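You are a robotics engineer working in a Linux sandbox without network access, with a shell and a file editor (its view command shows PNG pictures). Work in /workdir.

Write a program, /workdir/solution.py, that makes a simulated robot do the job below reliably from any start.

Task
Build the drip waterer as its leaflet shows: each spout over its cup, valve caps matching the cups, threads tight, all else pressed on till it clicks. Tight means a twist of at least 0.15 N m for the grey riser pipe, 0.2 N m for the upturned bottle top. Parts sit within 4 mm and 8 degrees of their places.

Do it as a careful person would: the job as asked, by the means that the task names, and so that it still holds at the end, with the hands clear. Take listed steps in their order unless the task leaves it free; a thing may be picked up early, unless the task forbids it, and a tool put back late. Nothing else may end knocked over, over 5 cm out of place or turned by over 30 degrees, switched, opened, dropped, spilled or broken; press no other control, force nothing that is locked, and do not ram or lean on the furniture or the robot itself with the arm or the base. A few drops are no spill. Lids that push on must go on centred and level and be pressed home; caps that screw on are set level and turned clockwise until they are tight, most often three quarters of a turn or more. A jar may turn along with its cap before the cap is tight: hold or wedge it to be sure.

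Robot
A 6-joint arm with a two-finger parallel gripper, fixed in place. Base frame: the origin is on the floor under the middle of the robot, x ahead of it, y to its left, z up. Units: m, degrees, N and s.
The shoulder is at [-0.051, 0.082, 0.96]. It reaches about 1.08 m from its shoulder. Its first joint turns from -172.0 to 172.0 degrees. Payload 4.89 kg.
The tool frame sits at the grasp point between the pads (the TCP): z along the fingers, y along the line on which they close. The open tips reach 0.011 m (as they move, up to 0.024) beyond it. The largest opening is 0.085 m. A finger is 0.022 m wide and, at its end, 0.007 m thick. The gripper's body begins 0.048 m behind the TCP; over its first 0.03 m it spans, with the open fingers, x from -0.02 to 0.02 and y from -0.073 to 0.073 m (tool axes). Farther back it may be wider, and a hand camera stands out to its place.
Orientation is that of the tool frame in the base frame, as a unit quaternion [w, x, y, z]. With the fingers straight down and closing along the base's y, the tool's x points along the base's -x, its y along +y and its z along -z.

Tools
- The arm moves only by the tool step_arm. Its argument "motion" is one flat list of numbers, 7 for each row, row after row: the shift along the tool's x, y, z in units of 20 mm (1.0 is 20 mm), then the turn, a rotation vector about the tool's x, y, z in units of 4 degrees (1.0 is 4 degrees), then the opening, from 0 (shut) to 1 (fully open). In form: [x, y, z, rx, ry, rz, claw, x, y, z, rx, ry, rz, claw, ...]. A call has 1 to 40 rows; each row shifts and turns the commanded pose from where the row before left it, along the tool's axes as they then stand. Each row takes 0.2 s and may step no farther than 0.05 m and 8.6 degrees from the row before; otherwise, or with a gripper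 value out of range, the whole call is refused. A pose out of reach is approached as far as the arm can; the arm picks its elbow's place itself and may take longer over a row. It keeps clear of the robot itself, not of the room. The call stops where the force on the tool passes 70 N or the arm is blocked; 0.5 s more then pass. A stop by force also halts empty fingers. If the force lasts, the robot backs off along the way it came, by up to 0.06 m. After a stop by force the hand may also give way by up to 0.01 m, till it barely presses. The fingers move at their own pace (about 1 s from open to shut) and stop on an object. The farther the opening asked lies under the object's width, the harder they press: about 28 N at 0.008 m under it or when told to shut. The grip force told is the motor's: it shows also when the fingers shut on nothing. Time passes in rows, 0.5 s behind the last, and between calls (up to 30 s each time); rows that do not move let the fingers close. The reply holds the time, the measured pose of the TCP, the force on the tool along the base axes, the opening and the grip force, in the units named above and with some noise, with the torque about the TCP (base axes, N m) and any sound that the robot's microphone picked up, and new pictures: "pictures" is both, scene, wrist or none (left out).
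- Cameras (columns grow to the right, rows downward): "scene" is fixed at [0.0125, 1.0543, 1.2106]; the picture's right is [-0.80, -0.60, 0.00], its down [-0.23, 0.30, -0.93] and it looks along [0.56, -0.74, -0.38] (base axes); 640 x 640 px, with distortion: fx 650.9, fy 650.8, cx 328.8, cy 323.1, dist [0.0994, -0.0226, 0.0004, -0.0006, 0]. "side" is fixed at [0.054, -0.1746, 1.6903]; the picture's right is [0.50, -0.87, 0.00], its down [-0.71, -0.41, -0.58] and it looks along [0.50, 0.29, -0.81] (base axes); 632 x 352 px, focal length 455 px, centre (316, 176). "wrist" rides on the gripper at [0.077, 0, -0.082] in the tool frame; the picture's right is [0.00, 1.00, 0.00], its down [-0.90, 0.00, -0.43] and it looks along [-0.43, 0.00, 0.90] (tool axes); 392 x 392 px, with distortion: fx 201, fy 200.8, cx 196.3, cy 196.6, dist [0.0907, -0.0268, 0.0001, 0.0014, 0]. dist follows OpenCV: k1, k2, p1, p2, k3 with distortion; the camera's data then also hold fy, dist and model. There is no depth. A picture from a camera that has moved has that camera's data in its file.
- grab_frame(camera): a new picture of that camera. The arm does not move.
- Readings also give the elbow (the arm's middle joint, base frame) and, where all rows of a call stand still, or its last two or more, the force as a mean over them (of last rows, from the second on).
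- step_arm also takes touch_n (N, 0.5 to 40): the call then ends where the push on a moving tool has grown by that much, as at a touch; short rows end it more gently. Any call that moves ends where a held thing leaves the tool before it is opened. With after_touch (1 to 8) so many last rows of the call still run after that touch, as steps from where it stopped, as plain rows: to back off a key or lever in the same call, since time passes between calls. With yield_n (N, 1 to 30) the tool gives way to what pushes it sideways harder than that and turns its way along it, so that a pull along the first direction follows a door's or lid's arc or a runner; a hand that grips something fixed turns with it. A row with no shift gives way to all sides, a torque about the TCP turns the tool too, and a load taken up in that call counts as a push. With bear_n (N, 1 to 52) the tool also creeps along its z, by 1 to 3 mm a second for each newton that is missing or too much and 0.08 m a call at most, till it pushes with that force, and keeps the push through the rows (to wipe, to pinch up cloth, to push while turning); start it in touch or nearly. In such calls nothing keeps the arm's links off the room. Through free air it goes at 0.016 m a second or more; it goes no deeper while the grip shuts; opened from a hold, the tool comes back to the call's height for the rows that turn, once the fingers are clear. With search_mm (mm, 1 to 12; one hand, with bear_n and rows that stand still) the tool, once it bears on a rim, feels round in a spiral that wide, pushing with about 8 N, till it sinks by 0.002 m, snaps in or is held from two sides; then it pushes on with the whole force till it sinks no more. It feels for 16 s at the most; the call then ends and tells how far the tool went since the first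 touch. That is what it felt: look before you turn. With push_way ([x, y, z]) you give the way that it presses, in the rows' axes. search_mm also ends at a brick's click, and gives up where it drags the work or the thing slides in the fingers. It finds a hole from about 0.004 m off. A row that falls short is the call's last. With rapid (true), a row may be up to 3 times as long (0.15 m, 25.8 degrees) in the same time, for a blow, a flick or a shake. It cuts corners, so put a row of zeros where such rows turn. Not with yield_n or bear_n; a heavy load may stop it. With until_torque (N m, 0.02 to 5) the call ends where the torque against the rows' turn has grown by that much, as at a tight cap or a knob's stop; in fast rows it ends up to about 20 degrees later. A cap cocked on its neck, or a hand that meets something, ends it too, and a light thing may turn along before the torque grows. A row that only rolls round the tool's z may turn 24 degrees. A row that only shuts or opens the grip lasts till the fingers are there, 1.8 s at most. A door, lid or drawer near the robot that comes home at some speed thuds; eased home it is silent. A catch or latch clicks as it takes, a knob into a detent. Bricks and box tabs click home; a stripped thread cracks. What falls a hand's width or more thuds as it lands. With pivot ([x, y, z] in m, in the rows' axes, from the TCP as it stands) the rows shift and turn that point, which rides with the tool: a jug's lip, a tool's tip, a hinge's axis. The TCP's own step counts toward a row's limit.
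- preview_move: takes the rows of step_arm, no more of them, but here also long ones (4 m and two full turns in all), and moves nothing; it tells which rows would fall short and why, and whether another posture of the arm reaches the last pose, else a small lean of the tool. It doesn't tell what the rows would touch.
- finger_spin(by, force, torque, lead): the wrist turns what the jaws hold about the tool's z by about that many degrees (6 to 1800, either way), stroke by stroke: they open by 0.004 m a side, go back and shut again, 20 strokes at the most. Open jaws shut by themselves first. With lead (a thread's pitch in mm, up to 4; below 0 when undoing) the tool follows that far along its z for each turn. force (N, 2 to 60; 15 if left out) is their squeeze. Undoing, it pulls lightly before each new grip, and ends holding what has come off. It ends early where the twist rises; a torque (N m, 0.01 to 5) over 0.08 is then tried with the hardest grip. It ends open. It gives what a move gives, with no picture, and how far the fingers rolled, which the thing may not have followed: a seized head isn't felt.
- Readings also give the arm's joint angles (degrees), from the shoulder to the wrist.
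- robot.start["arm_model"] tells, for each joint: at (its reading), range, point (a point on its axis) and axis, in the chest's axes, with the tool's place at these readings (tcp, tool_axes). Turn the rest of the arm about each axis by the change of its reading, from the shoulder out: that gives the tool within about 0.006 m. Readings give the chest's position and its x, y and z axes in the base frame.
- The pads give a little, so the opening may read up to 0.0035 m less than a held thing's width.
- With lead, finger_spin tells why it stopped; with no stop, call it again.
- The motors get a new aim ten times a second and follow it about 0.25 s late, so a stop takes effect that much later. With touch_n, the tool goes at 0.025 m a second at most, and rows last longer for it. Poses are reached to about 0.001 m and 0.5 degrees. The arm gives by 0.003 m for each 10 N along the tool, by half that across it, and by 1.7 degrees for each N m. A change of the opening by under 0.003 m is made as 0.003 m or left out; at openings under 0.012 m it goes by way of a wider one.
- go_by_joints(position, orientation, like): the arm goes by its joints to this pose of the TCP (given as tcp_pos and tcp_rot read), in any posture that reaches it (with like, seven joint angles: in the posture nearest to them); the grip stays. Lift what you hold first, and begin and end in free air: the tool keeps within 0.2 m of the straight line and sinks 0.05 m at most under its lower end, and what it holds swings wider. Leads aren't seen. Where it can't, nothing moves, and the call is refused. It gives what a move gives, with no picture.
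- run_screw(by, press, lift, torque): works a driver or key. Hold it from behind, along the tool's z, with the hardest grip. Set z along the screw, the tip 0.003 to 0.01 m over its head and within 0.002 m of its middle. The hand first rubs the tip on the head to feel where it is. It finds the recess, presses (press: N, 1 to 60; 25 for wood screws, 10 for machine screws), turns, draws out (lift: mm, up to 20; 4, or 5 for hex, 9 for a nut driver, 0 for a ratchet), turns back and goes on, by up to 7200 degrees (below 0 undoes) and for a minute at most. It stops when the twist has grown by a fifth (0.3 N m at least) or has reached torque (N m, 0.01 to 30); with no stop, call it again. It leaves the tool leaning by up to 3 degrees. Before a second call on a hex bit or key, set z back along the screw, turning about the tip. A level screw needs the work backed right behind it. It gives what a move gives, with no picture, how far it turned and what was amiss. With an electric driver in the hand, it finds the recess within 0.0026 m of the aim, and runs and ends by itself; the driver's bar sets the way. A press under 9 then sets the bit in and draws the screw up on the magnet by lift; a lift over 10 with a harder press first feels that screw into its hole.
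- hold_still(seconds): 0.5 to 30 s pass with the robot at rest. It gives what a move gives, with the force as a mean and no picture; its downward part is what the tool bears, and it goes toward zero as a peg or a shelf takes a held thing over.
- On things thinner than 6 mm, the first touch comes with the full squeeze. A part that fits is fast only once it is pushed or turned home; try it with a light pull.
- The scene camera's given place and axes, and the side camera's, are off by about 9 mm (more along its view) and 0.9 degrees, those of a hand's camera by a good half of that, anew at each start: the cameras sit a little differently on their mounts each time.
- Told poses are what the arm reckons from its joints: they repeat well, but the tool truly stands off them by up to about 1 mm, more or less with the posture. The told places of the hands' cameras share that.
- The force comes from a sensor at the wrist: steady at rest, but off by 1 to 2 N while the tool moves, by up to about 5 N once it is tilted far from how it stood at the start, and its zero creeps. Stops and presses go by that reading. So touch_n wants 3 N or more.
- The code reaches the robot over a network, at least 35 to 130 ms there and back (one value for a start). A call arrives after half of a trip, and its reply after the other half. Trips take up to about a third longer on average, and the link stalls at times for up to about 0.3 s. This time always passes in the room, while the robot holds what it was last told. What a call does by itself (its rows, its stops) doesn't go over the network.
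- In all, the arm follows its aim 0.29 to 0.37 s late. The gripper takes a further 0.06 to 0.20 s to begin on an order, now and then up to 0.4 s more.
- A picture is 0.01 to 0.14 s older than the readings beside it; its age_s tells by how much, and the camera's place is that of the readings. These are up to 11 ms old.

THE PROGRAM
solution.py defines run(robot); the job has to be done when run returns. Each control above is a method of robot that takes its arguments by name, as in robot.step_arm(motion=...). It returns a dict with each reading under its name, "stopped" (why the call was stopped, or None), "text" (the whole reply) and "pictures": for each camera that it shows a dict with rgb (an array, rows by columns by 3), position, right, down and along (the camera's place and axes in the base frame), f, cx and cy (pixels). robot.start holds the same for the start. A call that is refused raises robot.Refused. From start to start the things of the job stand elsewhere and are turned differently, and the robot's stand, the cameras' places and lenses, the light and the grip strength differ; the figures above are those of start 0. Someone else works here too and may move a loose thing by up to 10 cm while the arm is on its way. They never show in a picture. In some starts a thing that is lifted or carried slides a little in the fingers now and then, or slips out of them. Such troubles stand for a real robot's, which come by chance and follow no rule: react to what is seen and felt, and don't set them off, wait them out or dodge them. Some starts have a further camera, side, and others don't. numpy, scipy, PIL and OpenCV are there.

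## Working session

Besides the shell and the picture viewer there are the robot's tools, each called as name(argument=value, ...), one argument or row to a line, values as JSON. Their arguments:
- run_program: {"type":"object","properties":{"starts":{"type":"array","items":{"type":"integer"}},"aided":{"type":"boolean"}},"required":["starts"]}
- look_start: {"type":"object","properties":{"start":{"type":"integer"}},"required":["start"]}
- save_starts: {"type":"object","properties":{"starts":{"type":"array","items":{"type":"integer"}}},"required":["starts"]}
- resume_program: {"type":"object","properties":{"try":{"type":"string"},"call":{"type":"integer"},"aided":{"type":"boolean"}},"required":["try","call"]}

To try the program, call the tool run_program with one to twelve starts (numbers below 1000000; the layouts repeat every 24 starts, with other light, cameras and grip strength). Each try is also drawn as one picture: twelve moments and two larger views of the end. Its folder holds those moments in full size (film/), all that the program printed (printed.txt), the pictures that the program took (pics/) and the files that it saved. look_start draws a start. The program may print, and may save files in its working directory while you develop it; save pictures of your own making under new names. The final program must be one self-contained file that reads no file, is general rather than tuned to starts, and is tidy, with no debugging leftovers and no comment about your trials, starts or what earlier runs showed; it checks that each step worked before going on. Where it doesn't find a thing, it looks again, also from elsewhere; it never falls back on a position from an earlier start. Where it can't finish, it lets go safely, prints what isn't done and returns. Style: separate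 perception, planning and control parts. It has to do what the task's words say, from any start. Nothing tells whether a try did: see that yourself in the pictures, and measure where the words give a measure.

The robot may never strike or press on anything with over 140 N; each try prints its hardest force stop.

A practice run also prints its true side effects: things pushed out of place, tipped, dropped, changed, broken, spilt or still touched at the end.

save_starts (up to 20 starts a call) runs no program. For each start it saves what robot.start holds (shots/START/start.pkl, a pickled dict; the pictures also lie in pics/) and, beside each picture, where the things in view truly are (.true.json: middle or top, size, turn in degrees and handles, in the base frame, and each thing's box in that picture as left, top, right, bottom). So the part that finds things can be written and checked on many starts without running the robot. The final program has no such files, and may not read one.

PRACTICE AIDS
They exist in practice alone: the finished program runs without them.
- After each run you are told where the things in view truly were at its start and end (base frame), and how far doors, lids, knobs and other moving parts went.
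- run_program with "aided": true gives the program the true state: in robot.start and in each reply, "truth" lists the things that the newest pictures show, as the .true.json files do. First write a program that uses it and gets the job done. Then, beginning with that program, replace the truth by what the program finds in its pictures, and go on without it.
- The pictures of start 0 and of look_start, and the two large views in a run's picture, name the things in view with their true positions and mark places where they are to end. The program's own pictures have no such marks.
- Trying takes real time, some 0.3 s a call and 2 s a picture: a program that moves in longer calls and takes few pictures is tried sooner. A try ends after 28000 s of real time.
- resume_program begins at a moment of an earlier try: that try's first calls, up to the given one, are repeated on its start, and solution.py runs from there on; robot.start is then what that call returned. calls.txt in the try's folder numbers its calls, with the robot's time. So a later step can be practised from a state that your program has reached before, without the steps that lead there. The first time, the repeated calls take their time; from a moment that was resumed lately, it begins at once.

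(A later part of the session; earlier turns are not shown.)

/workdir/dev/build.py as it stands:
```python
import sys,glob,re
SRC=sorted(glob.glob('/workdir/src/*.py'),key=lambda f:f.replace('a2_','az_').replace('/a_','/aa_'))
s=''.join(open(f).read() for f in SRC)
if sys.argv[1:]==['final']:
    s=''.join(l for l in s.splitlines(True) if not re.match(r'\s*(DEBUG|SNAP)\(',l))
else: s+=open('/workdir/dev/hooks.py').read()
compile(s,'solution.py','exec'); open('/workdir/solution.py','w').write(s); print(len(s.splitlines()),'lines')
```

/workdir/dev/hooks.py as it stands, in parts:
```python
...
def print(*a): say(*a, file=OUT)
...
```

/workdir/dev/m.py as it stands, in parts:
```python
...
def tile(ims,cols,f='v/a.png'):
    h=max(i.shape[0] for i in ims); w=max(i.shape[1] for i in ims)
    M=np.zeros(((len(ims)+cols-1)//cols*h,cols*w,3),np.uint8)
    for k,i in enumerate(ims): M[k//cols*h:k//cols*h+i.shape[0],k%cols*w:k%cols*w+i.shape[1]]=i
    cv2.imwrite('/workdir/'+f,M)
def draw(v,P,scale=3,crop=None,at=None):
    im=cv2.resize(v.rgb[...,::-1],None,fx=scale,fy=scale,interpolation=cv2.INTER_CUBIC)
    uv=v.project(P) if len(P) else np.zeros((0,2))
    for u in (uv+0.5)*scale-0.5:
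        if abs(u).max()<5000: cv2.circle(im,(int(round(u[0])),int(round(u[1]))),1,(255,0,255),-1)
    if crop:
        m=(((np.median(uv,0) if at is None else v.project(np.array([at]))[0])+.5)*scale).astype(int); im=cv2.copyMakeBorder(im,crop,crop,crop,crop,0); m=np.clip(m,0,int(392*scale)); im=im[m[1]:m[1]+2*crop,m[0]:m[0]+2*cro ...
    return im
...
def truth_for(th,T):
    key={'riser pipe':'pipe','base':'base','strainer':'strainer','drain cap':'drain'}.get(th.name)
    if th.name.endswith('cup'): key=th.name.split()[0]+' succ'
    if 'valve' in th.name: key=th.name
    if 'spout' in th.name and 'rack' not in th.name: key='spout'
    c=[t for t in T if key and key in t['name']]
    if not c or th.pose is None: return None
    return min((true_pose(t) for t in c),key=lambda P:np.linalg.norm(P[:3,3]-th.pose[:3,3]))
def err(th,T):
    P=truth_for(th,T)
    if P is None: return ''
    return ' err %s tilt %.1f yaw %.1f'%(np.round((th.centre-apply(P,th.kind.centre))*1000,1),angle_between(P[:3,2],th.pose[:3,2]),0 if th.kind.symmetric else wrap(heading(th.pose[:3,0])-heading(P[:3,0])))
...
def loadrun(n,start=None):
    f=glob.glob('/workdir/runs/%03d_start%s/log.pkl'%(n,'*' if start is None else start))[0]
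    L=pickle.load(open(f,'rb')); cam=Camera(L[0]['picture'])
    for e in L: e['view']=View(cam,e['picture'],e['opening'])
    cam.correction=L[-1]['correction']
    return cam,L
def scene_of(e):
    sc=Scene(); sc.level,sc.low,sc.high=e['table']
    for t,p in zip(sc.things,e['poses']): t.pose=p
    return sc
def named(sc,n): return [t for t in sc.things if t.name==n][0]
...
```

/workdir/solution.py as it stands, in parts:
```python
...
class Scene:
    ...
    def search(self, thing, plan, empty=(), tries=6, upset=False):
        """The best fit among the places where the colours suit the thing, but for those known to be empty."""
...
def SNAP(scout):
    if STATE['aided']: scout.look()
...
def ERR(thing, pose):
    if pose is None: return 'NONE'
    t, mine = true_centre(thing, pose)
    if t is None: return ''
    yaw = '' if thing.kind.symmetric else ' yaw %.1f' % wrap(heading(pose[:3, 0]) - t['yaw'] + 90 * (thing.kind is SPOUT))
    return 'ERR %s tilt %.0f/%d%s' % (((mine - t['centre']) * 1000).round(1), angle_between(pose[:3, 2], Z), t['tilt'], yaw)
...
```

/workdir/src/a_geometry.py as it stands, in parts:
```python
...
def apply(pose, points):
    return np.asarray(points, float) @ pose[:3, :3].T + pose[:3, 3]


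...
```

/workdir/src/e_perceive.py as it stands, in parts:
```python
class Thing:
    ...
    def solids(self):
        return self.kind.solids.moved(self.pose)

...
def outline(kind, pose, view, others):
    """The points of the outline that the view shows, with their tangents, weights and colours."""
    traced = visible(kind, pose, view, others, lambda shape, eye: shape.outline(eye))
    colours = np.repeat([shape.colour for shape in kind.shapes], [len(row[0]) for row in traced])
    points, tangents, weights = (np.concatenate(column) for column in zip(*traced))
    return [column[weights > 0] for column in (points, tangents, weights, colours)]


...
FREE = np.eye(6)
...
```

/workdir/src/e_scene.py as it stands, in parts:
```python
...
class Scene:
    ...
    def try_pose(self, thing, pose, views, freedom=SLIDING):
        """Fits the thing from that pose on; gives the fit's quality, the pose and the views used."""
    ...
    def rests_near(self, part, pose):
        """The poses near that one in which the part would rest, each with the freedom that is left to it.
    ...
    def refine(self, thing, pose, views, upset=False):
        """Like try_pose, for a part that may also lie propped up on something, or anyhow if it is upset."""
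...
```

```bash
cd /workdir; cat > dev/t20.py <<'EOF'
exec(open('/workdir/dev/m.py').read())
cam,L=loadrun(31,155)
for call in (210,394):
    es=[e for e in L if e['call']<=call][-3:]
    print([(e['call'],e['by'][:3]) for e in es])
    nxt=[e for e in L if e['call']>call][0]
    sc=scene_of(nxt); th=named(sc,'white cup'); V=[e['view'] for e in es]
    T=es[-1]['truth']; P=truth_for(th,T)
    print('had',err(th,T))
    for nm,row in (('true+sliding',sc.try_pose(th,P,V)),('true+free',sc.try_pose(th,P,V,FREE)),('refine',sc.refine(th,th.pose,V,True))):
        old=th.pose; th.pose=row[1]; print(nm,round(row[0],2),err(th,T),row[1][2,3]-sc.level); th.pose=old
    for s,f in sc.rests_near(th,th.pose):
        row=sc.try_pose(th,s,V,f); old=th.pose; th.pose=row[1]; print('rest',len(f),round(row[0],2),err(th,T)); th.pose=old
    if call==210: tile([draw(v,apply(P,outline(th.kind,P,v,sc.solids(th))[0]),5,200) for v in V],3)
EOF
python dev/t20.py
```

```text
[(204, ['look_at', 'inspect', 'sightings']), (207, ['look_at', 'inspect', 'sightings']), (210, ['look_at', 'inspect', 'sightings'])]
had  err [ 0.7 -1.2 -0.4] tilt 3.9 yaw 2.7
true+sliding 0.54  err [ 1.  -1.4  0. ] tilt 0.0 yaw -1.1 -8.114049402463408e-05
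true+free 0.72  err [ 0.6 -1.3 -0.1] tilt 3.9 yaw 1.2 -0.0005629830153165427
refine 0.54  err [ 1.  -1.4  0.1] tilt 0.0 yaw -1.1 0.0
rest 3 0.54  err [ 1.  -1.4  0.1] tilt 0.0 yaw -1.1
[(388, ['look_at', 'inspect', 'sightings']), (391, ['look_at', 'inspect', 'sightings']), (394, ['look_at', 'inspect', 'sightings'])]
had  err [-0.4 -0.5 -0.2] tilt 3.9 yaw 3.3
true+sliding 0.54  err [-0.3 -1.8  0. ] tilt 0.0 yaw -0.4 -8.114049402463408e-05
true+free 0.64  err [-0.4 -0.5 -0.2] tilt 3.9 yaw 3.7 -0.0007395828005293259
refine 0.54  err [-0.3 -1.7  0.1] tilt 0.0 yaw -0.4 0.0
rest 3 0.54  err [-0.3 -1.7  0.1] tilt 0.0 yaw -0.4
```

View /workdir/v/a.png

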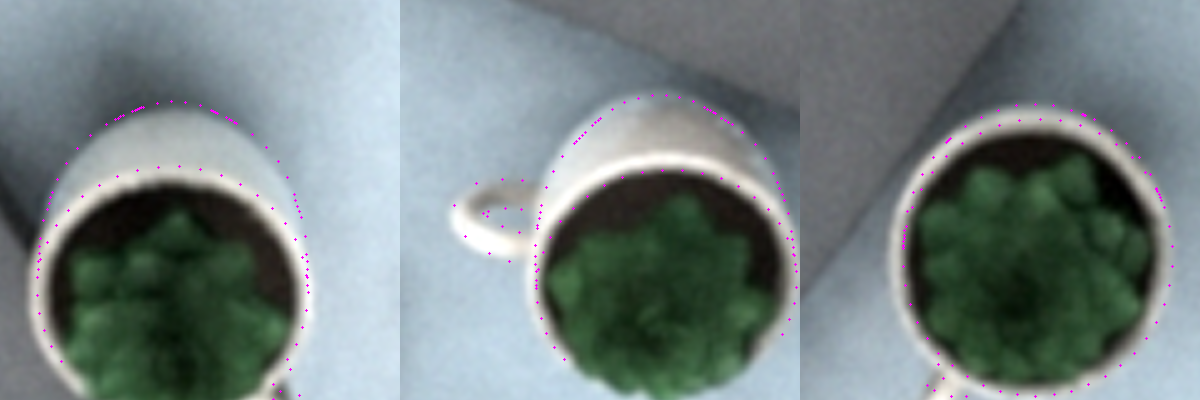

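```bash
cd /workdir; python dev/build.py final; cat > dev/lint.py <<'EOF'
import ast,re,collections,builtins
s=open('/workdir/solution.py').read(); t=ast.parse(s)
loads=collections.Counter(); defs=[]
for n in ast.walk(t):
    if isinstance(n,ast.Name) and isinstance(n.ctx,ast.Load): loads[n.id]+=1
    if isinstance(n,ast.Attribute) and isinstance(n.ctx,ast.Load): loads[n.attr]+=1
for n in ast.walk(t):
    if isinstance(n,(ast.FunctionDef,ast.ClassDef)): defs.append((n.name,n.lineno))
    if isinstance(n,ast.Name) and isinstance(n.ctx,ast.Store): defs.append((n.id,n.lineno))
    if isinstance(n,ast.Attribute) and isinstance(n.ctx,ast.Store): defs.append((n.attr,n.lineno))
    if isinstance(n,ast.alias): defs.append((n.asname or n.name,n.lineno))
print('unused',[d for d in defs if not loads[d[0]] and not d[0].startswith('_')])
for f in ast.walk(t):
    if isinstance(f,ast.FunctionDef):
        L={n.id for n in ast.walk(f) if isinstance(n,ast.Name) and isinstance(n.ctx,ast.Load)}
        S={n.id for n in ast.walk(f) if isinstance(n,ast.Name) and isinstance(n.ctx,ast.Store)}|{a.arg for a in f.args.args}
        u=S-L-{'_','self'}
        if u: print(f.name,f.lineno,u)
known={d[0] for d in defs}|set(dir(builtins))|{a.arg for n in ast.walk(t) if isinstance(n,ast.arguments) for a in n.args+([n.vararg] if n.vararg else [])+([n.kwarg] if n.kwarg else [])}|{n.name for n in ast.walk(t) if isinstance(n,ast.ExceptHandler)}
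print('undefined',{n.id for n in ast.walk(t) if isinstance(n,ast.Name)}-known)
print([ (i+1,l) for i,l in enumerate(s.splitlines()) if re.search(r'DEBUG|SNAP|ERR|truth|traceback|pickle|open\(|\btrial|\brun \d|start \d',l)])
EOF
python dev/lint.py; grep -n "^\s*#" solution.py | grep -v "=====" ; grep -n "  # " solution.py | grep -v "^\S*\s*#"
```

```text
2352 lines
unused []
skin 284 {'eye'}
undefined set()
[]
18:# Geometry
108:# Shapes: what a model is made of, how far it is from a point and how its outline looks
310:# Models of the parts. Each stands on its origin with z up, as it does in the finished waterer.
431:# How a part joins the waterer. entry: the height over its seat at which it can first touch anything;
432:# play: the most by which it stands over its seat once it has slid on; capture: how far off it still slides on;
433:# rim: how far off it rests squarely on the rim; force: the push that slides it on; torque: a thread's least twist.
458:# Model of the robot
564:# Perception
569:# Hue, saturation and brightness (the table's is 0.83) as (low, high, softness), in light balanced on the table.
1348:# Planning
1696:# Control
2150:# The job
411:LOOSE_SPOUT = shift(z=0.014) @ turn(Y, 4.5) @ shift(z=-0.012)  # how it leans on its stem till it is pushed home
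```

```bash
cd /workdir; rm -rf /tmp/src_bak6; cp -r src /tmp/src_bak6; cp solution.py /tmp/final_v1.py; md5sum solution.py
```

```text
64523d693d12410f039b532e3f38f9ce  solution.py
```

run_program(
  starts=[168,169,170,171,172,173,174,175,176,177,178,179],
)

```text
start 168: the program ran to its end; ended at 1355 s after 662 calls; force stops 0; side effects: none; picture: runs/032_start168/film.png
truly, at the start (base frame, m): slate waterer base middle [0.62, 0.204, 0.749], turned -92.0 degrees; red succulent cup middle [0.406, -0.097, 0.757], turned 76.0 degrees; orange strainer middle [0.645, 0.45, 0.74], turned -66.0 degrees; blue succulent cup middle [0.413, 0.014, 0.757], turned -83.0 degrees; white succulent cup middle [0.418, 0.495, 0.757], turned -23.0 degrees; yellow succulent cup middle [0.529, 0.538, 0.757], turned -82.0 degrees; blue valve cap middle [0.5, 0.162, 0.73], turned -142.0 degrees; yellow valve cap middle [0.359, 0.239, 0.73], turned -57.0 degrees; copper spout middle [0.619, -0.139, 0.787], turned 160.0 degrees; copper spout middle [0.562, -0.119, 0.787], turned 160.0 degrees; copper spout middle [0.675, -0.16, 0.787], turned 160.0 degrees; white valve cap middle [0.458, 0.239, 0.73], turned 160.0 degrees; copper spout middle [0.732, -0.18, 0.787], turned 160.0 degrees; black drain cap middle [0.4, 0.162, 0.73], turned -84.0 degrees; grey riser pipe middle [0.465, 0.345, 0.735], turned -44.0 degrees; red valve cap middle [0.422, 0.088, 0.73], turned 96.0 degrees
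truly, at the end (base frame, m): slate waterer base middle [0.62, 0.204, 0.749], turned -92.0 degrees; red succulent cup middle [0.574, 0.296, 0.775], turned -151.0 degrees; orange strainer middle [0.682, 0.367, 0.87], turned -106.0 degrees; blue succulent cup middle [0.569, 0.147, 0.775], turned -149.0 degrees; white succulent cup middle [0.566, 0.073, 0.775], turned -153.0 degrees; yellow succulent cup middle [0.571, 0.222, 0.775], turned -152.0 degrees; blue valve cap middle [0.674, 0.147, 0.775], turned -160.0 degrees; yellow valve cap middle [0.677, 0.222, 0.775], turned -62.0 degrees; copper spout middle [0.608, 0.15, 0.82], turned -92.0 degrees; copper spout middle [0.605, 0.075, 0.82], turned -92.0 degrees; copper spout middle [0.611, 0.225, 0.82], turned -93.0 degrees; white valve cap middle [0.672, 0.072, 0.775], turned 146.0 degrees; copper spout middle [0.613, 0.299, 0.82], turned -92.0 degrees; black drain cap middle [0.67, 0.024, 0.774], turned -88.0 degrees; grey riser pipe middle [0.683, 0.367, 0.819], turned -173.0 degrees; red valve cap middle [0.68, 0.297, 0.775], turned 94.0 degrees
red valve cap: the fingers did not get hold of it
blue valve cap: it is no longer where it was
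The waterer is built.

start 169: the program ran to its end; ended at 1276 s after 649 calls; force stops 0; side effects: none; picture: runs/032_start169/film.png
truly, at the start (base frame, m): slate waterer base middle [0.651, 0.246, 0.749], turned -91.0 degrees; red succulent cup middle [0.522, -0.132, 0.757], turned -153.0 degrees; orange strainer middle [0.429, 0.573, 0.74], turned 70.0 degrees; blue succulent cup middle [0.449, 0.191, 0.757], turned 63.0 degrees; white succulent cup middle [0.466, 0.458, 0.757], turned -97.0 degrees; yellow succulent cup middle [0.512, 0.581, 0.757], turned -143.0 degrees; blue valve cap middle [0.441, 0.681, 0.73], turned 64.0 degrees; yellow valve cap middle [0.852, 0.271, 0.73], turned -131.0 degrees; copper spout middle [0.727, -0.105, 0.787], turned 148.0 degrees; copper spout middle [0.676, -0.073, 0.787], turned 148.0 degrees; copper spout middle [0.777, -0.137, 0.787], turned 148.0 degrees; white valve cap middle [0.462, 0.291, 0.73], turned -9.0 degrees; copper spout middle [0.828, -0.169, 0.787], turned 148.0 degrees; black drain cap middle [0.814, 0.192, 0.73], turned 52.0 degrees; grey riser pipe middle [0.593, 0.544, 0.735], turned 68.0 degrees; red valve cap middle [0.781, 0.254, 0.73], turned -118.0 degrees
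truly, at the end (base frame, m): slate waterer base middle [0.652, 0.247, 0.749], turned -91.0 degrees; red succulent cup middle [0.603, 0.338, 0.775], turned -152.0 degrees; orange strainer middle [0.712, 0.411, 0.87], turned 52.0 degrees; blue succulent cup middle [0.601, 0.188, 0.775], turned -152.0 degrees; white succulent cup middle [0.6, 0.114, 0.775], turned -153.0 degrees; yellow succulent cup middle [0.603, 0.263, 0.775], turned -150.0 degrees; blue valve cap middle [0.707, 0.19, 0.775], turned 7.0 degrees; yellow valve cap middle [0.708, 0.265, 0.775], turned -164.0 degrees; copper spout middle [0.64, 0.192, 0.82], turned -91.0 degrees; copper spout middle [0.639, 0.117, 0.82], turned -92.0 degrees; copper spout middle [0.642, 0.267, 0.82], turned -92.0 degrees; white valve cap middle [0.705, 0.115, 0.775], turned -35.0 degrees; copper spout middle [0.643, 0.342, 0.82], turned -91.0 degrees; black drain cap middle [0.704, 0.067, 0.774], turned 53.0 degrees; grey riser pipe middle [0.711, 0.41, 0.819], turned -168.0 degrees; red valve cap middle [0.71, 0.34, 0.775], turned -108.0 degrees
The waterer is built.

start 170: the program ran to its end; ended at 1636 s after 815 calls; force stops 0; side effects: none; picture: runs/032_start170/film.png
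truly, at the start (base frame, m): slate waterer base middle [0.618, 0.296, 0.749], turned -83.0 degrees; red succulent cup middle [0.447, 0.191, 0.757], turned -38.0 degrees; orange strainer middle [0.502, 0.607, 0.728], turned -98.0 degrees; blue succulent cup middle [0.515, -0.005, 0.757], turned 77.0 degrees; white succulent cup middle [0.448, 0.535, 0.757], turned 58.0 degrees; yellow succulent cup middle [0.439, 0.369, 0.757], turned 142.0 degrees; blue valve cap middle [0.621, 0.709, 0.73], turned 19.0 degrees; yellow valve cap middle [0.413, 0.03, 0.73], turned 16.0 degrees; copper spout middle [0.699, -0.033, 0.787], turned 164.0 degrees; copper spout middle [0.642, -0.016, 0.787], turned 164.0 degrees; copper spout middle [0.757, -0.05, 0.787], turned 164.0 degrees; white valve cap middle [0.835, 0.296, 0.73], turned 113.0 degrees; copper spout middle [0.814, -0.067, 0.787], turned 164.0 degrees; black drain cap middle [0.418, 0.095, 0.73], turned 8.0 degrees; grey riser pipe middle [0.463, 0.701, 0.735], turned -86.0 degrees; red valve cap middle [0.764, 0.312, 0.73], turned -146.0 degrees
truly, at the end (base frame, m): slate waterer base middle [0.618, 0.296, 0.749], turned -82.0 degrees; red succulent cup middle [0.556, 0.379, 0.775], turned -143.0 degrees; orange strainer middle [0.651, 0.467, 0.87], turned 20.0 degrees; blue succulent cup middle [0.576, 0.23, 0.775], turned -140.0 degrees; white succulent cup middle [0.586, 0.157, 0.775], turned -143.0 degrees; yellow succulent cup middle [0.567, 0.304, 0.775], turned -140.0 degrees; blue valve cap middle [0.681, 0.249, 0.775], turned -33.0 degrees; yellow valve cap middle [0.671, 0.323, 0.775], turned 49.0 degrees; copper spout middle [0.605, 0.314, 0.82], turned -82.0 degrees; copper spout middle [0.615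, 0.24, 0.82], turned -82.0 degrees; copper spout middle [0.625, 0.166, 0.82], turned -82.0 degrees; white valve cap middle [0.691, 0.175, 0.775], turned 107.0 degrees; copper spout middle [0.595, 0.389, 0.82], turned -82.0 degrees; black drain cap middle [0.697, 0.127, 0.774], turned 16.0 degrees; grey riser pipe middle [0.651, 0.467, 0.819], turned -35.0 degrees; red valve cap middle [0.661, 0.398, 0.775], turned -144.0 degrees
red cup: it is no longer where it was
yellow cup's spout: it slipped out of the fingers
riser pipe: it slipped out of the fingers
The waterer is built.

start 171: the program ran to its end; ended at 1208 s after 627 calls; force stops 0; side effects: none; picture: runs/032_start171/film.png
truly, at the start (base frame, m): slate waterer base middle [0.478, 0.182, 0.749], turned -99.0 degrees; red succulent cup middle [0.274, 0.09, 0.757], turned 148.0 degrees; orange strainer middle [0.563, 0.423, 0.74], turned -29.0 degrees; blue succulent cup middle [0.337, -0.154, 0.757], turned -119.0 degrees; white succulent cup middle [0.299, 0.384, 0.757], turned 46.0 degrees; yellow succulent cup middle [0.485, 0.572, 0.757], turned -93.0 degrees; blue valve cap middle [0.262, 0.173, 0.73], turned 18.0 degrees; yellow valve cap middle [0.276, 0.263, 0.73], turned 123.0 degrees; copper spout middle [0.532, -0.142, 0.787], turned -175.0 degrees; copper spout middle [0.472, -0.147, 0.787], turned -175.0 degrees; copper spout middle [0.591, -0.136, 0.787], turned -175.0 degrees; white valve cap middle [0.32, -0.036, 0.73], turned -82.0 degrees; copper spout middle [0.651, -0.131, 0.787], turned -175.0 degrees; black drain cap middle [0.277, -0.073, 0.73], turned -93.0 degrees; grey riser pipe middle [0.433, 0.473, 0.735], turned 178.0 degrees; red valve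 cap middle [0.625, 0.179, 0.73], turned -15.0 degrees
truly, at the end (base frame, m): slate waterer base middle [0.478, 0.182, 0.749], turned -99.0 degrees; red succulent cup middle [0.442, 0.278, 0.775], turned -157.0 degrees; orange strainer middle [0.559, 0.337, 0.87], turned -46.0 degrees; blue succulent cup middle [0.42, 0.131, 0.775], turned -159.0 degrees; white succulent cup middle [0.408, 0.057, 0.775], turned -160.0 degrees; yellow succulent cup middle [0.432, 0.204, 0.775], turned -158.0 degrees; blue valve cap middle [0.525, 0.12, 0.775], turned 4.0 degrees; yellow valve cap middle [0.536, 0.194, 0.775], turned 98.0 degrees; copper spout middle [0.459, 0.129, 0.82], turned -97.0 degrees; copper spout middle [0.448, 0.055, 0.82], turned -98.0 degrees; copper spout middle [0.47, 0.204, 0.82], turned -99.0 degrees; white valve cap middle [0.514, 0.045, 0.775], turned -49.0 degrees; copper spout middle [0.482, 0.278, 0.82], turned -99.0 degrees; black drain cap middle [0.507, -0.002, 0.774], turned -41.0 degrees; grey riser pipe middle [0.558, 0.337, 0.819], turned 66.0 degrees; red valve cap middle [0.547, 0.268, 0.775], turned 2.0 degrees
The waterer is built.

start 172: the program ran to its end; ended at 1203 s after 620 calls; force stops 0; side effects: none; picture: runs/032_start172/film.png
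truly, at the start (base frame, m): slate waterer base middle [0.565, 0.172, 0.749], turned -91.0 degrees; red succulent cup middle [0.384, -0.074, 0.757], turned 145.0 degrees; orange strainer middle [0.591, 0.618, 0.74], turned -124.0 degrees; blue succulent cup middle [0.373, -0.209, 0.757], turned 94.0 degrees; white succulent cup middle [0.454, 0.448, 0.757], turned -6.0 degrees; yellow succulent cup middle [0.358, 0.534, 0.757], turned -177.0 degrees; blue valve cap middle [0.45, 0.308, 0.73], turned 25.0 degrees; yellow valve cap middle [0.754, 0.176, 0.73], turned -148.0 degrees; copper spout middle [0.56, -0.174, 0.787], turned 165.0 degrees; copper spout middle [0.502, -0.158, 0.787], turned 165.0 degrees; copper spout middle [0.618, -0.189, 0.787], turned 165.0 degrees; white valve cap middle [0.376, 0.242, 0.73], turned 111.0 degrees; copper spout middle [0.676, -0.205, 0.787], turned 165.0 degrees; black drain cap middle [0.388, 0.357, 0.73], turned 24.0 degrees; grey riser pipe middle [0.501, 0.516, 0.775], turned -59.0 degrees; red valve cap middle [0.433, 0.2, 0.73], turned -89.0 degrees
truly, at the end (base frame, m): slate waterer base middle [0.566, 0.172, 0.749], turned -91.0 degrees; red succulent cup middle [0.518, 0.262, 0.775], turned -151.0 degrees; orange strainer middle [0.625, 0.335, 0.87], turned -157.0 degrees; blue succulent cup middle [0.515, 0.113, 0.775], turned -153.0 degrees; white succulent cup middle [0.513, 0.039, 0.775], turned -154.0 degrees; yellow succulent cup middle [0.517, 0.189, 0.775], turned -151.0 degrees; blue valve cap middle [0.62, 0.115, 0.775], turned 8.0 degrees; yellow valve cap middle [0.622, 0.19, 0.775], turned -153.0 degrees; copper spout middle [0.554, 0.117, 0.82], turned -91.0 degrees; copper spout middle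 [0.552, 0.042, 0.82], turned -91.0 degrees; copper spout middle [0.555, 0.191, 0.82], turned -90.0 degrees; white valve cap middle [0.618, 0.04, 0.775], turned 78.0 degrees; copper spout middle [0.557, 0.266, 0.82], turned -90.0 degrees; black drain cap middle [0.617, -0.008, 0.774], turned -13.0 degrees; grey riser pipe middle [0.626, 0.335, 0.819], turned -78.0 degrees; red valve cap middle [0.624, 0.265, 0.775], turned -93.0 degrees
The waterer is built.

start 173: the program ran to its end; ended at 3261 s after 1967 calls; force stops 0; side effects: dw bottle on the floor; picture: runs/032_start173/film.png
truly, at the start (base frame, m): slate waterer base middle [0.665, 0.255, 0.749], turned -87.0 degrees; red succulent cup middle [0.547, -0.015, 0.757], turned 21.0 degrees; orange strainer middle [0.673, 0.638, 0.745], turned -170.0 degrees; blue succulent cup middle [0.497, 0.135, 0.757], turned -40.0 degrees; white succulent cup middle [0.46, 0.302, 0.757], turned 63.0 degrees; yellow succulent cup middle [0.447, 0.593, 0.757], turned -126.0 degrees; blue valve cap middle [0.53, 0.416, 0.73], turned 48.0 degrees; yellow valve cap middle [0.486, 0.475, 0.73], turned -163.0 degrees; copper spout middle [0.762, -0.11, 0.787], turned 176.0 degrees; copper spout middle [0.702, -0.106, 0.787], turned 176.0 degrees; copper spout middle [0.822, -0.114, 0.787], turned 176.0 degrees; white valve cap middle [0.446, 0.406, 0.73], turned -20.0 degrees; copper spout middle [0.882, -0.118, 0.787], turned 176.0 degrees; black drain cap middle [0.539, 0.212, 0.73], turned -67.0 degrees; grey riser pipe middle [0.596, 0.571, 0.735], turned 62.0 degrees; red valve cap middle [0.537, 0.342, 0.73], turned -146.0 degrees
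truly, at the end (base frame, m): slate waterer base middle [0.665, 0.255, 0.749], turned -87.0 degrees; red succulent cup middle [0.611, 0.342, 0.775], turned -146.0 degrees; orange strainer middle [0.713, 0.422, 0.87], turned -150.0 degrees; blue succulent cup middle [0.617, 0.193, 0.775], turned -149.0 degrees; white succulent cup middle [0.621, 0.119, 0.775], turned -144.0 degrees; yellow succulent cup middle [0.616, 0.268, 0.775], turned -147.0 degrees; blue valve cap middle [0.723, 0.202, 0.775], turned 19.0 degrees; yellow valve cap middle [0.72, 0.277, 0.775], turned -178.0 degrees; copper spout middle [0.653, 0.274, 0.82], turned -88.0 degrees; copper spout middle [0.65, 0.349, 0.82], turned -88.0 degrees; copper spout middle [0.657, 0.199, 0.82], turned -88.0 degrees; white valve cap middle [0.727, 0.127, 0.775], turned -50.0 degrees; copper spout middle [0.66, 0.124, 0.82], turned -88.0 degrees; black drain cap middle [0.729, 0.079, 0.774], turned -78.0 degrees; grey riser pipe middle [0.713, 0.422, 0.819], turned 162.0 degrees; red valve cap middle [0.716, 0.352, 0.775], turned -100.0 degrees
white cup's spout: it does not slide onto its seat
riser pipe: it is not to be found
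bottle top: it is not to be found
bottle top: it is not to be found
bottle top: it is not to be found
bottle top: it is not to be found
bottle top: it is not to be found
bottle top: it is not to be found
bottle top: it is not to be found
bottle top: it is not to be found
bottle top: it is not to be found
bottle top: it is not to be found
Not done: bottle top, lid

start 174: the program ran to its end; ended at 3658 s after 2011 calls; force stops 0; side effects: none; picture: runs/032_start174/film.png
truly, at the start (base frame, m): slate waterer base middle [0.706, 0.287, 0.749], turned -91.0 degrees; red succulent cup middle [0.952, 0.109, 0.757], turned 7.0 degrees; orange strainer middle [0.592, 0.658, 0.74], turned -17.0 degrees; blue succulent cup middle [0.55, 0.246, 0.757], turned 120.0 degrees; white succulent cup middle [0.661, 0.561, 0.757], turned -11.0 degrees; yellow succulent cup middle [0.517, 0.629, 0.757], turned -80.0 degrees; blue valve cap middle [0.516, 0.151, 0.73], turned 16.0 degrees; yellow valve cap middle [0.545, 0.051, 0.73], turned -23.0 degrees; copper spout middle [0.692, -0.056, 0.787], turned 159.0 degrees; copper spout middle [0.636, -0.034, 0.787], turned 159.0 degrees; copper spout middle [0.748, -0.077, 0.787], turned 159.0 degrees; white valve cap middle [0.586, 0.603, 0.73], turned 50.0 degrees; copper spout middle [0.804, -0.099, 0.787], turned 159.0 degrees; black drain cap middle [0.838, 0.227, 0.73], turned -15.0 degrees; grey riser pipe middle [0.499, 0.388, 0.735], turned -38.0 degrees; red valve cap middle [0.588, 0.441, 0.73], turned 64.0 degrees
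truly, at the end (base frame, m): slate waterer base middle [0.706, 0.287, 0.749], turned -91.0 degrees; red succulent cup middle [0.658, 0.378, 0.775], turned -154.0 degrees; orange strainer middle [0.765, 0.452, 0.87], turned -34.0 degrees; blue succulent cup middle [0.655, 0.227, 0.775], turned -149.0 degrees; white succulent cup middle [0.655, 0.152, 0.775], turned -148.0 degrees; yellow succulent cup middle [0.658, 0.303, 0.775], turned -150.0 degrees; blue valve cap middle [0.762, 0.232, 0.775], turned 26.0 degrees; yellow valve cap middle [0.763, 0.306, 0.775], turned 5.0 degrees; copper spout middle [0.695, 0.232, 0.82], turned -90.0 degrees; copper spout middle [0.695, 0.157, 0.82], turned -90.0 degrees; copper spout middle [0.696, 0.307, 0.82], turned -90.0 degrees; white valve cap middle [0.586, 0.603, 0.73], turned 50.0 degrees; copper spout middle [0.697, 0.382, 0.82], turned -90.0 degrees; black drain cap middle [0.761, 0.109, 0.774], turned -44.0 degrees; grey riser pipe middle [0.764, 0.451, 0.819], turned 180.0 degrees; red valve cap middle [0.763, 0.381, 0.775], turned 47.0 degrees
yellow valve cap: it is no longer where it was
white valve cap: there is no way to take it
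white valve cap: there is no way to take it
white valve cap: it is no longer where it was
white valve cap: there is no way to take it
white valve cap: there is no way to take it
white valve cap: there is no way to take it
white valve cap: there is no way to take it
white valve cap: there is no way to take it
white valve cap: there is no way to take it
white valve cap: there is no way to take it
Not done: white valve cap

start 175: the program ran to its end; ended at 1234 s after 640 calls; force stops 0; side effects: none; picture: runs/032_start175/film.png
truly, at the start (base frame, m): slate waterer base middle [0.555, 0.25, 0.749], turned -90.0 degrees; red succulent cup middle [0.317, 0.05, 0.757], turned -80.0 degrees; orange strainer middle [0.476, 0.531, 0.74], turned 138.0 degrees; blue succulent cup middle [0.389, -0.126, 0.757], turned 25.0 degrees; white succulent cup middle [0.462, 0.601, 0.757], turned 1.0 degrees; yellow succulent cup middle [0.338, 0.47, 0.757], turned 172.0 degrees; blue valve cap middle [0.412, 0.39, 0.73], turned 173.0 degrees; yellow valve cap middle [0.424, 0.045, 0.73], turned -125.0 degrees; copper spout middle [0.582, -0.123, 0.787], turned -150.0 degrees; copper spout middle [0.53, -0.153, 0.787], turned -150.0 degrees; copper spout middle [0.635, -0.094, 0.787], turned -150.0 degrees; white valve cap middle [0.749, 0.288, 0.73], turned 64.0 degrees; copper spout middle [0.687, -0.064, 0.787], turned -150.0 degrees; black drain cap middle [0.395, 0.136, 0.73], turned 71.0 degrees; grey riser pipe middle [0.394, 0.279, 0.735], turned 164.0 degrees; red valve cap middle [0.418, 0.207, 0.73], turned -156.0 degrees
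truly, at the end (base frame, m): slate waterer base middle [0.555, 0.25, 0.749], turned -90.0 degrees; red succulent cup middle [0.505, 0.341, 0.775], turned -152.0 degrees; orange strainer middle [0.61, 0.415, 0.87], turned 120.0 degrees; blue succulent cup middle [0.505, 0.19, 0.775], turned -148.0 degrees; white succulent cup middle [0.505, 0.116, 0.775], turned -153.0 degrees; yellow succulent cup middle [0.506, 0.265, 0.775], turned -149.0 degrees; blue valve cap middle [0.611, 0.195, 0.776], turned 143.0 degrees; yellow valve cap middle [0.611, 0.27, 0.775], turned -98.0 degrees; copper spout middle [0.544, 0.195, 0.82], turned -90.0 degrees; copper spout middle [0.544, 0.12, 0.82], turned -90.0 degrees; copper spout middle [0.544, 0.27, 0.82], turned -90.0 degrees; white valve cap middle [0.611, 0.12, 0.775], turned 4.0 degrees; copper spout middle [0.544, 0.345, 0.82], turned -90.0 degrees; black drain cap middle [0.611, 0.072, 0.775], turned 70.0 degrees; grey riser pipe middle [0.611, 0.415, 0.819], turned -41.0 degrees; red valve cap middle [0.611, 0.345, 0.776], turned -156.0 degrees
yellow cup: it is no longer where it was
The waterer is built.

start 176: the program ran to its end; ended at 1277 s after 627 calls; force stops 0; side effects: none; picture: runs/032_start176/film.png
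truly, at the start (base frame, m): slate waterer base middle [0.705, 0.25, 0.749], turned -90.0 degrees; red succulent cup middle [0.531, 0.177, 0.757], turned 41.0 degrees; orange strainer middle [0.547, 0.447, 0.74], turned 20.0 degrees; blue succulent cup middle [0.502, -0.07, 0.757], turned -89.0 degrees; white succulent cup middle [0.487, 0.529, 0.757], turned 171.0 degrees; yellow succulent cup middle [0.673, 0.656, 0.757], turned 130.0 degrees; blue valve cap middle [0.505, 0.392, 0.73], turned 131.0 degrees; yellow valve cap middle [0.516, 0.046, 0.73], turned 9.0 degrees; copper spout middle [0.806, -0.1, 0.787], turned 175.0 degrees; copper spout middle [0.746, -0.095, 0.787], turned 175.0 degrees; copper spout middle [0.866, -0.105, 0.787], turned 175.0 degrees; white valve cap middle [0.577, 0.25, 0.73], turned 84.0 degrees; copper spout middle [0.925, -0.111, 0.787], turned 175.0 degrees; black drain cap middle [0.589, 0.44, 0.73], turned 104.0 degrees; grey riser pipe middle [0.589, 0.552, 0.735], turned -88.0 degrees; red valve cap middle [0.903, 0.224, 0.73], turned 46.0 degrees
truly, at the end (base frame, m): slate waterer base middle [0.705, 0.25, 0.749], turned -90.0 degrees; red succulent cup middle [0.656, 0.34, 0.775], turned -149.0 degrees; orange strainer middle [0.762, 0.415, 0.87], turned -2.0 degrees; blue succulent cup middle [0.655, 0.19, 0.775], turned -152.0 degrees; white succulent cup middle [0.656, 0.115, 0.775], turned -149.0 degrees; yellow succulent cup middle [0.656, 0.266, 0.775], turned -148.0 degrees; blue valve cap middle [0.761, 0.195, 0.775], turned 98.0 degrees; yellow valve cap middle [0.761, 0.27, 0.775], turned 36.0 degrees; copper spout middle [0.694, 0.27, 0.82], turned -90.0 degrees; copper spout middle [0.694, 0.345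, 0.82], turned -90.0 degrees; copper spout middle [0.694, 0.195, 0.82], turned -90.0 degrees; white valve cap middle [0.761, 0.12, 0.775], turned 70.0 degrees; copper spout middle [0.694, 0.12, 0.82], turned -91.0 degrees; black drain cap middle [0.761, 0.072, 0.774], turned 89.0 degrees; grey riser pipe middle [0.761, 0.415, 0.819], turned -59.0 degrees; red valve cap middle [0.761, 0.345, 0.775], turned 58.0 degrees
The waterer is built.

start 177: the program ran to its end; ended at 1203 s after 625 calls; force stops 0; side effects: none; picture: runs/032_start177/film.png
truly, at the start (base frame, m): slate waterer base middle [0.648, 0.169, 0.749], turned -92.0 degrees; red succulent cup middle [0.487, -0.084, 0.757], turned -81.0 degrees; orange strainer middle [0.56, 0.598, 0.74], turned -174.0 degrees; blue succulent cup middle [0.476, -0.194, 0.757], turned -115.0 degrees; white succulent cup middle [0.568, 0.491, 0.757], turned 126.0 degrees; yellow succulent cup middle [0.455, 0.559, 0.757], turned 80.0 degrees; blue valve cap middle [0.523, 0.409, 0.73], turned 176.0 degrees; yellow valve cap middle [0.821, 0.172, 0.73], turned 69.0 degrees; copper spout middle [0.692, -0.166, 0.787], turned -180.0 degrees; copper spout middle [0.632, -0.166, 0.787], turned -180.0 degrees; copper spout middle [0.752, -0.166, 0.787], turned -180.0 degrees; white valve cap middle [0.492, 0.267, 0.73], turned -8.0 degrees; copper spout middle [0.812, -0.165, 0.787], turned -180.0 degrees; black drain cap middle [0.405, 0.28, 0.73], turned -28.0 degrees; grey riser pipe middle [0.427, 0.343, 0.735], turned 8.0 degrees; red valve cap middle [0.479, 0.115, 0.73], turned 116.0 degrees
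truly, at the end (base frame, m): slate waterer base middle [0.648, 0.169, 0.749], turned -93.0 degrees; red succulent cup middle [0.603, 0.262, 0.775], turned -155.0 degrees; orange strainer middle [0.711, 0.332, 0.87], turned 152.0 degrees; blue succulent cup middle [0.596, 0.112, 0.775], turned -154.0 degrees; white succulent cup middle [0.593, 0.037, 0.775], turned -150.0 degrees; yellow succulent cup middle [0.599, 0.187, 0.775], turned -153.0 degrees; blue valve cap middle [0.702, 0.112, 0.775], turned 142.0 degrees; yellow valve cap middle [0.705, 0.187, 0.775], turned 62.0 degrees; copper spout middle [0.635, 0.114, 0.82], turned -91.0 degrees; copper spout middle [0.632, 0.04, 0.82], turned -92.0 degrees; copper spout middle [0.639, 0.19, 0.82], turned -92.0 degrees; white valve cap middle [0.699, 0.037, 0.775], turned -33.0 degrees; copper spout middle [0.642, 0.265, 0.82], turned -93.0 degrees; black drain cap middle [0.697, -0.011, 0.774], turned -56.0 degrees; grey riser pipe middle [0.712, 0.332, 0.819], turned 175.0 degrees; red valve cap middle [0.709, 0.262, 0.775], turned 128.0 degrees
The waterer is built.

start 178: the program ran to its end; ended at 1718 s after 895 calls; force stops 0; side effects: none; picture: runs/032_start178/film.png
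truly, at the start (base frame, m): slate waterer base middle [0.583, 0.233, 0.749], turned -95.0 degrees; red succulent cup middle [0.407, 0.098, 0.757], turned 136.0 degrees; orange strainer middle [0.463, 0.397, 0.74], turned -78.0 degrees; blue succulent cup middle [0.447, -0.116, 0.757], turned 114.0 degrees; white succulent cup middle [0.406, 0.522, 0.757], turned 152.0 degrees; yellow succulent cup middle [0.458, 0.62, 0.757], turned -169.0 degrees; blue valve cap middle [0.362, 0.285, 0.73], turned -25.0 degrees; yellow valve cap middle [0.401, 0.331, 0.73], turned 149.0 degrees; copper spout middle [0.613, -0.112, 0.787], turned -172.0 degrees; copper spout middle [0.553, -0.12, 0.787], turned -172.0 degrees; copper spout middle [0.672, -0.104, 0.787], turned -172.0 degrees; white valve cap middle [0.745, 0.263, 0.73], turned 48.0 degrees; copper spout middle [0.732, -0.095, 0.787], turned -172.0 degrees; black drain cap middle [0.779, 0.116, 0.73], turned 46.0 degrees; grey riser pipe middle [0.664, 0.48, 0.735], turned -27.0 degrees; red valve cap middle [0.413, 0.194, 0.73], turned 14.0 degrees
truly, at the end (base frame, m): slate waterer base middle [0.583, 0.233, 0.749], turned -95.0 degrees; red succulent cup middle [0.542, 0.329, 0.775], turned -155.0 degrees; orange strainer middle [0.653, 0.393, 0.87], turned -92.0 degrees; blue succulent cup middle [0.529, 0.178, 0.775], turned -155.0 degrees; white succulent cup middle [0.523, 0.104, 0.775], turned -154.0 degrees; yellow succulent cup middle [0.536, 0.253, 0.775], turned -154.0 degrees; blue valve cap middle [0.634, 0.174, 0.775], turned -35.0 degrees; yellow valve cap middle [0.641, 0.248, 0.775], turned 126.0 degrees; copper spout middle [0.568, 0.179, 0.82], turned -95.0 degrees; copper spout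 middle [0.562, 0.105, 0.82], turned -95.0 degrees; copper spout middle [0.574, 0.254, 0.82], turned -95.0 degrees; white valve cap middle [0.628, 0.099, 0.775], turned 21.0 degrees; copper spout middle [0.581, 0.329, 0.82], turned -95.0 degrees; black drain cap middle [0.624, 0.051, 0.774], turned 43.0 degrees; grey riser pipe middle [0.653, 0.393, 0.819], turned -168.0 degrees; red valve cap middle [0.647, 0.323, 0.775], turned 11.0 degrees
red cup: it does not slide onto its seat
lid: it is no longer where it was
The waterer is built.

start 179: the program ran to its end; ended at 1260 s after 646 calls; force stops 0; side effects: none; picture: runs/032_start179/film.png
truly, at the start (base frame, m): slate waterer base middle [0.608, 0.197, 0.749], turned -91.0 degrees; red succulent cup middle [0.425, -0.087, 0.757], turned -178.0 degrees; orange strainer middle [0.358, 0.479, 0.74], turned -91.0 degrees; blue succulent cup middle [0.455, 0.09, 0.757], turned -88.0 degrees; white succulent cup middle [0.531, 0.479, 0.757], turned 10.0 degrees; yellow succulent cup middle [0.458, 0.238, 0.757], turned 64.0 degrees; blue valve cap middle [0.75, 0.155, 0.73], turned 160.0 degrees; yellow valve cap middle [0.355, 0.063, 0.73], turned -177.0 degrees; copper spout middle [0.574, -0.121, 0.787], turned 178.0 degrees; copper spout middle [0.514, -0.119, 0.787], turned 178.0 degrees; copper spout middle [0.634, -0.123, 0.787], turned 178.0 degrees; white valve cap middle [0.456, 0.022, 0.73], turned -75.0 degrees; copper spout middle [0.694, -0.125, 0.787], turned 178.0 degrees; black drain cap middle [0.793, 0.077, 0.73], turned 81.0 degrees; grey riser pipe middle [0.573, 0.584, 0.735], turned 95.0 degrees; red valve cap middle [0.438, 0.336, 0.73], turned -55.0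 degrees
truly, at the end (base frame, m): slate waterer base middle [0.608, 0.197, 0.749], turned -91.0 degrees; red succulent cup middle [0.559, 0.29, 0.775], turned -151.0 degrees; orange strainer middle [0.668, 0.361, 0.87], turned -130.0 degrees; blue succulent cup middle [0.557, 0.138, 0.775], turned -153.0 degrees; white succulent cup middle [0.556, 0.064, 0.775], turned -151.0 degrees; yellow succulent cup middle [0.559, 0.214, 0.775], turned -151.0 degrees; blue valve cap middle [0.663, 0.141, 0.775], turned 150.0 degrees; yellow valve cap middle [0.665, 0.216, 0.775], turned -151.0 degrees; copper spout middle [0.596, 0.142, 0.82], turned -91.0 degrees; copper spout middle [0.595, 0.068, 0.82], turned -92.0 degrees; copper spout middle [0.598, 0.217, 0.82], turned -90.0 degrees; white valve cap middle [0.661, 0.066, 0.775], turned -60.0 degrees; copper spout middle [0.6, 0.292, 0.82], turned -91.0 degrees; black drain cap middle [0.66, 0.018, 0.774], turned 80.0 degrees; grey riser pipe middle [0.668, 0.361, 0.819], turned 169.0 degrees; red valve cap middle [0.666, 0.291, 0.775], turned -71.0 degrees
The waterer is built.
```

View /workdir/runs/032_start173/film.png

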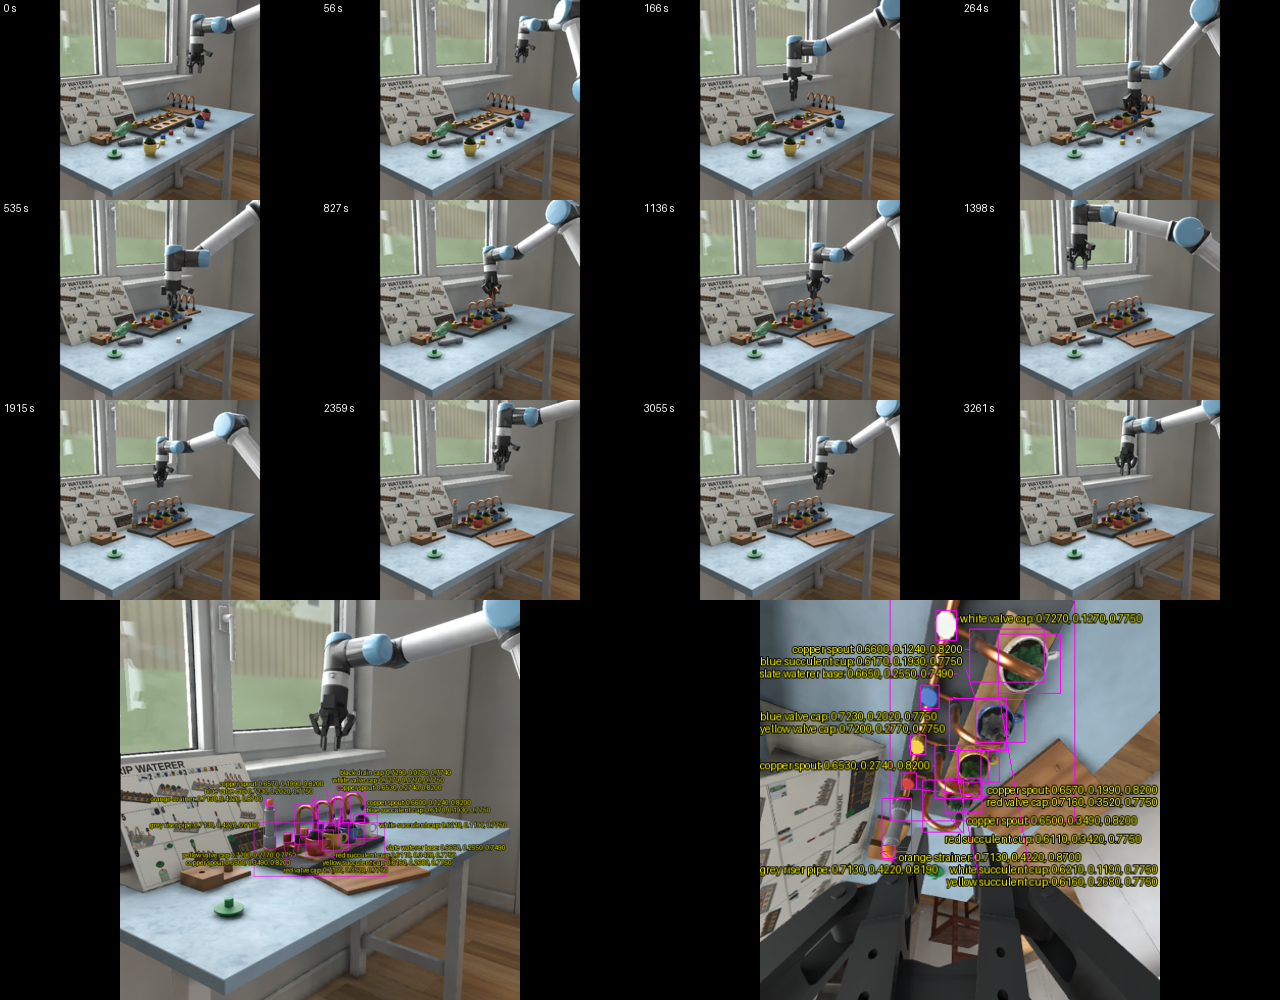

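View /workdir/runs/032_start174/film.png

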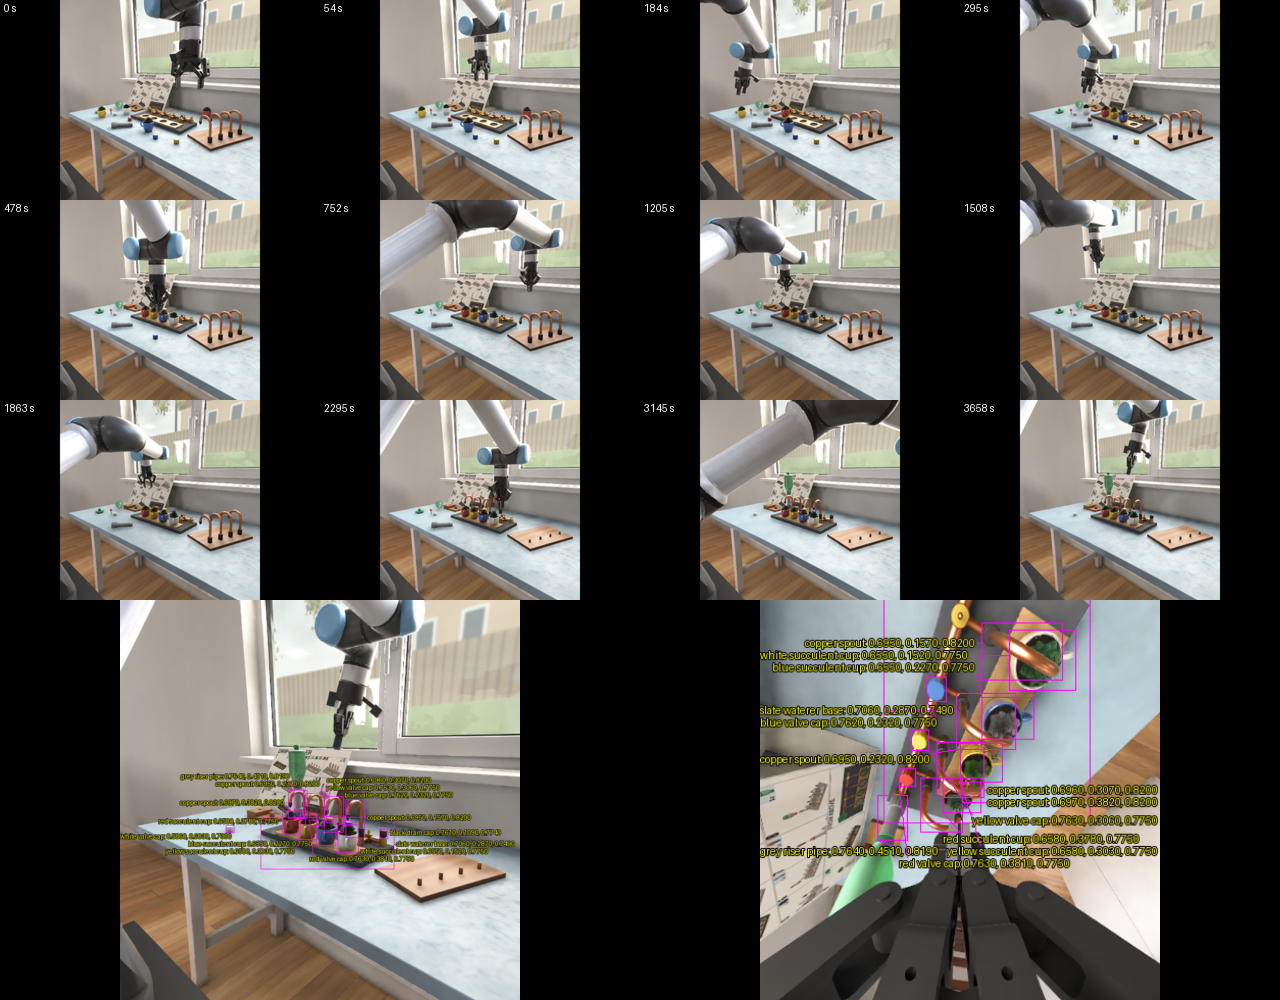

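```bash
cd /workdir; ls runs/032_start173 runs/032_start173/film; ls runs/032_start173/pics | wc -l; ls runs/032_start173/pics | head -5; sed -n 1,6p runs/032_start173/calls.txt | cut -c1-250; grep -n -i "thud\|stopped" runs/032_start173/calls.txt | cut -c1-200 | head -40
```

```text
runs/032_start173:
calls.txt
film
film.png
pics
printed.txt
solution.py

runs/032_start173/film:
00_0s.png
01_56s.png
02_166s.png
03_264s.png
04_535s.png
05_827s.png
06_1136s.png
07_1398s.png
08_1915s.png
09_2359s.png
10_3055s.png
11_3261s.png
1090
000_scene.json
000_scene.png
000_side.json
000_side.png
000_wrist.json
1 1.0 s step_arm
2 2.7 s step_arm
3 2.8 s preview_move
4 6.5 s step_arm
5 6.6 s grab_frame
6 6.8 s preview_move
```

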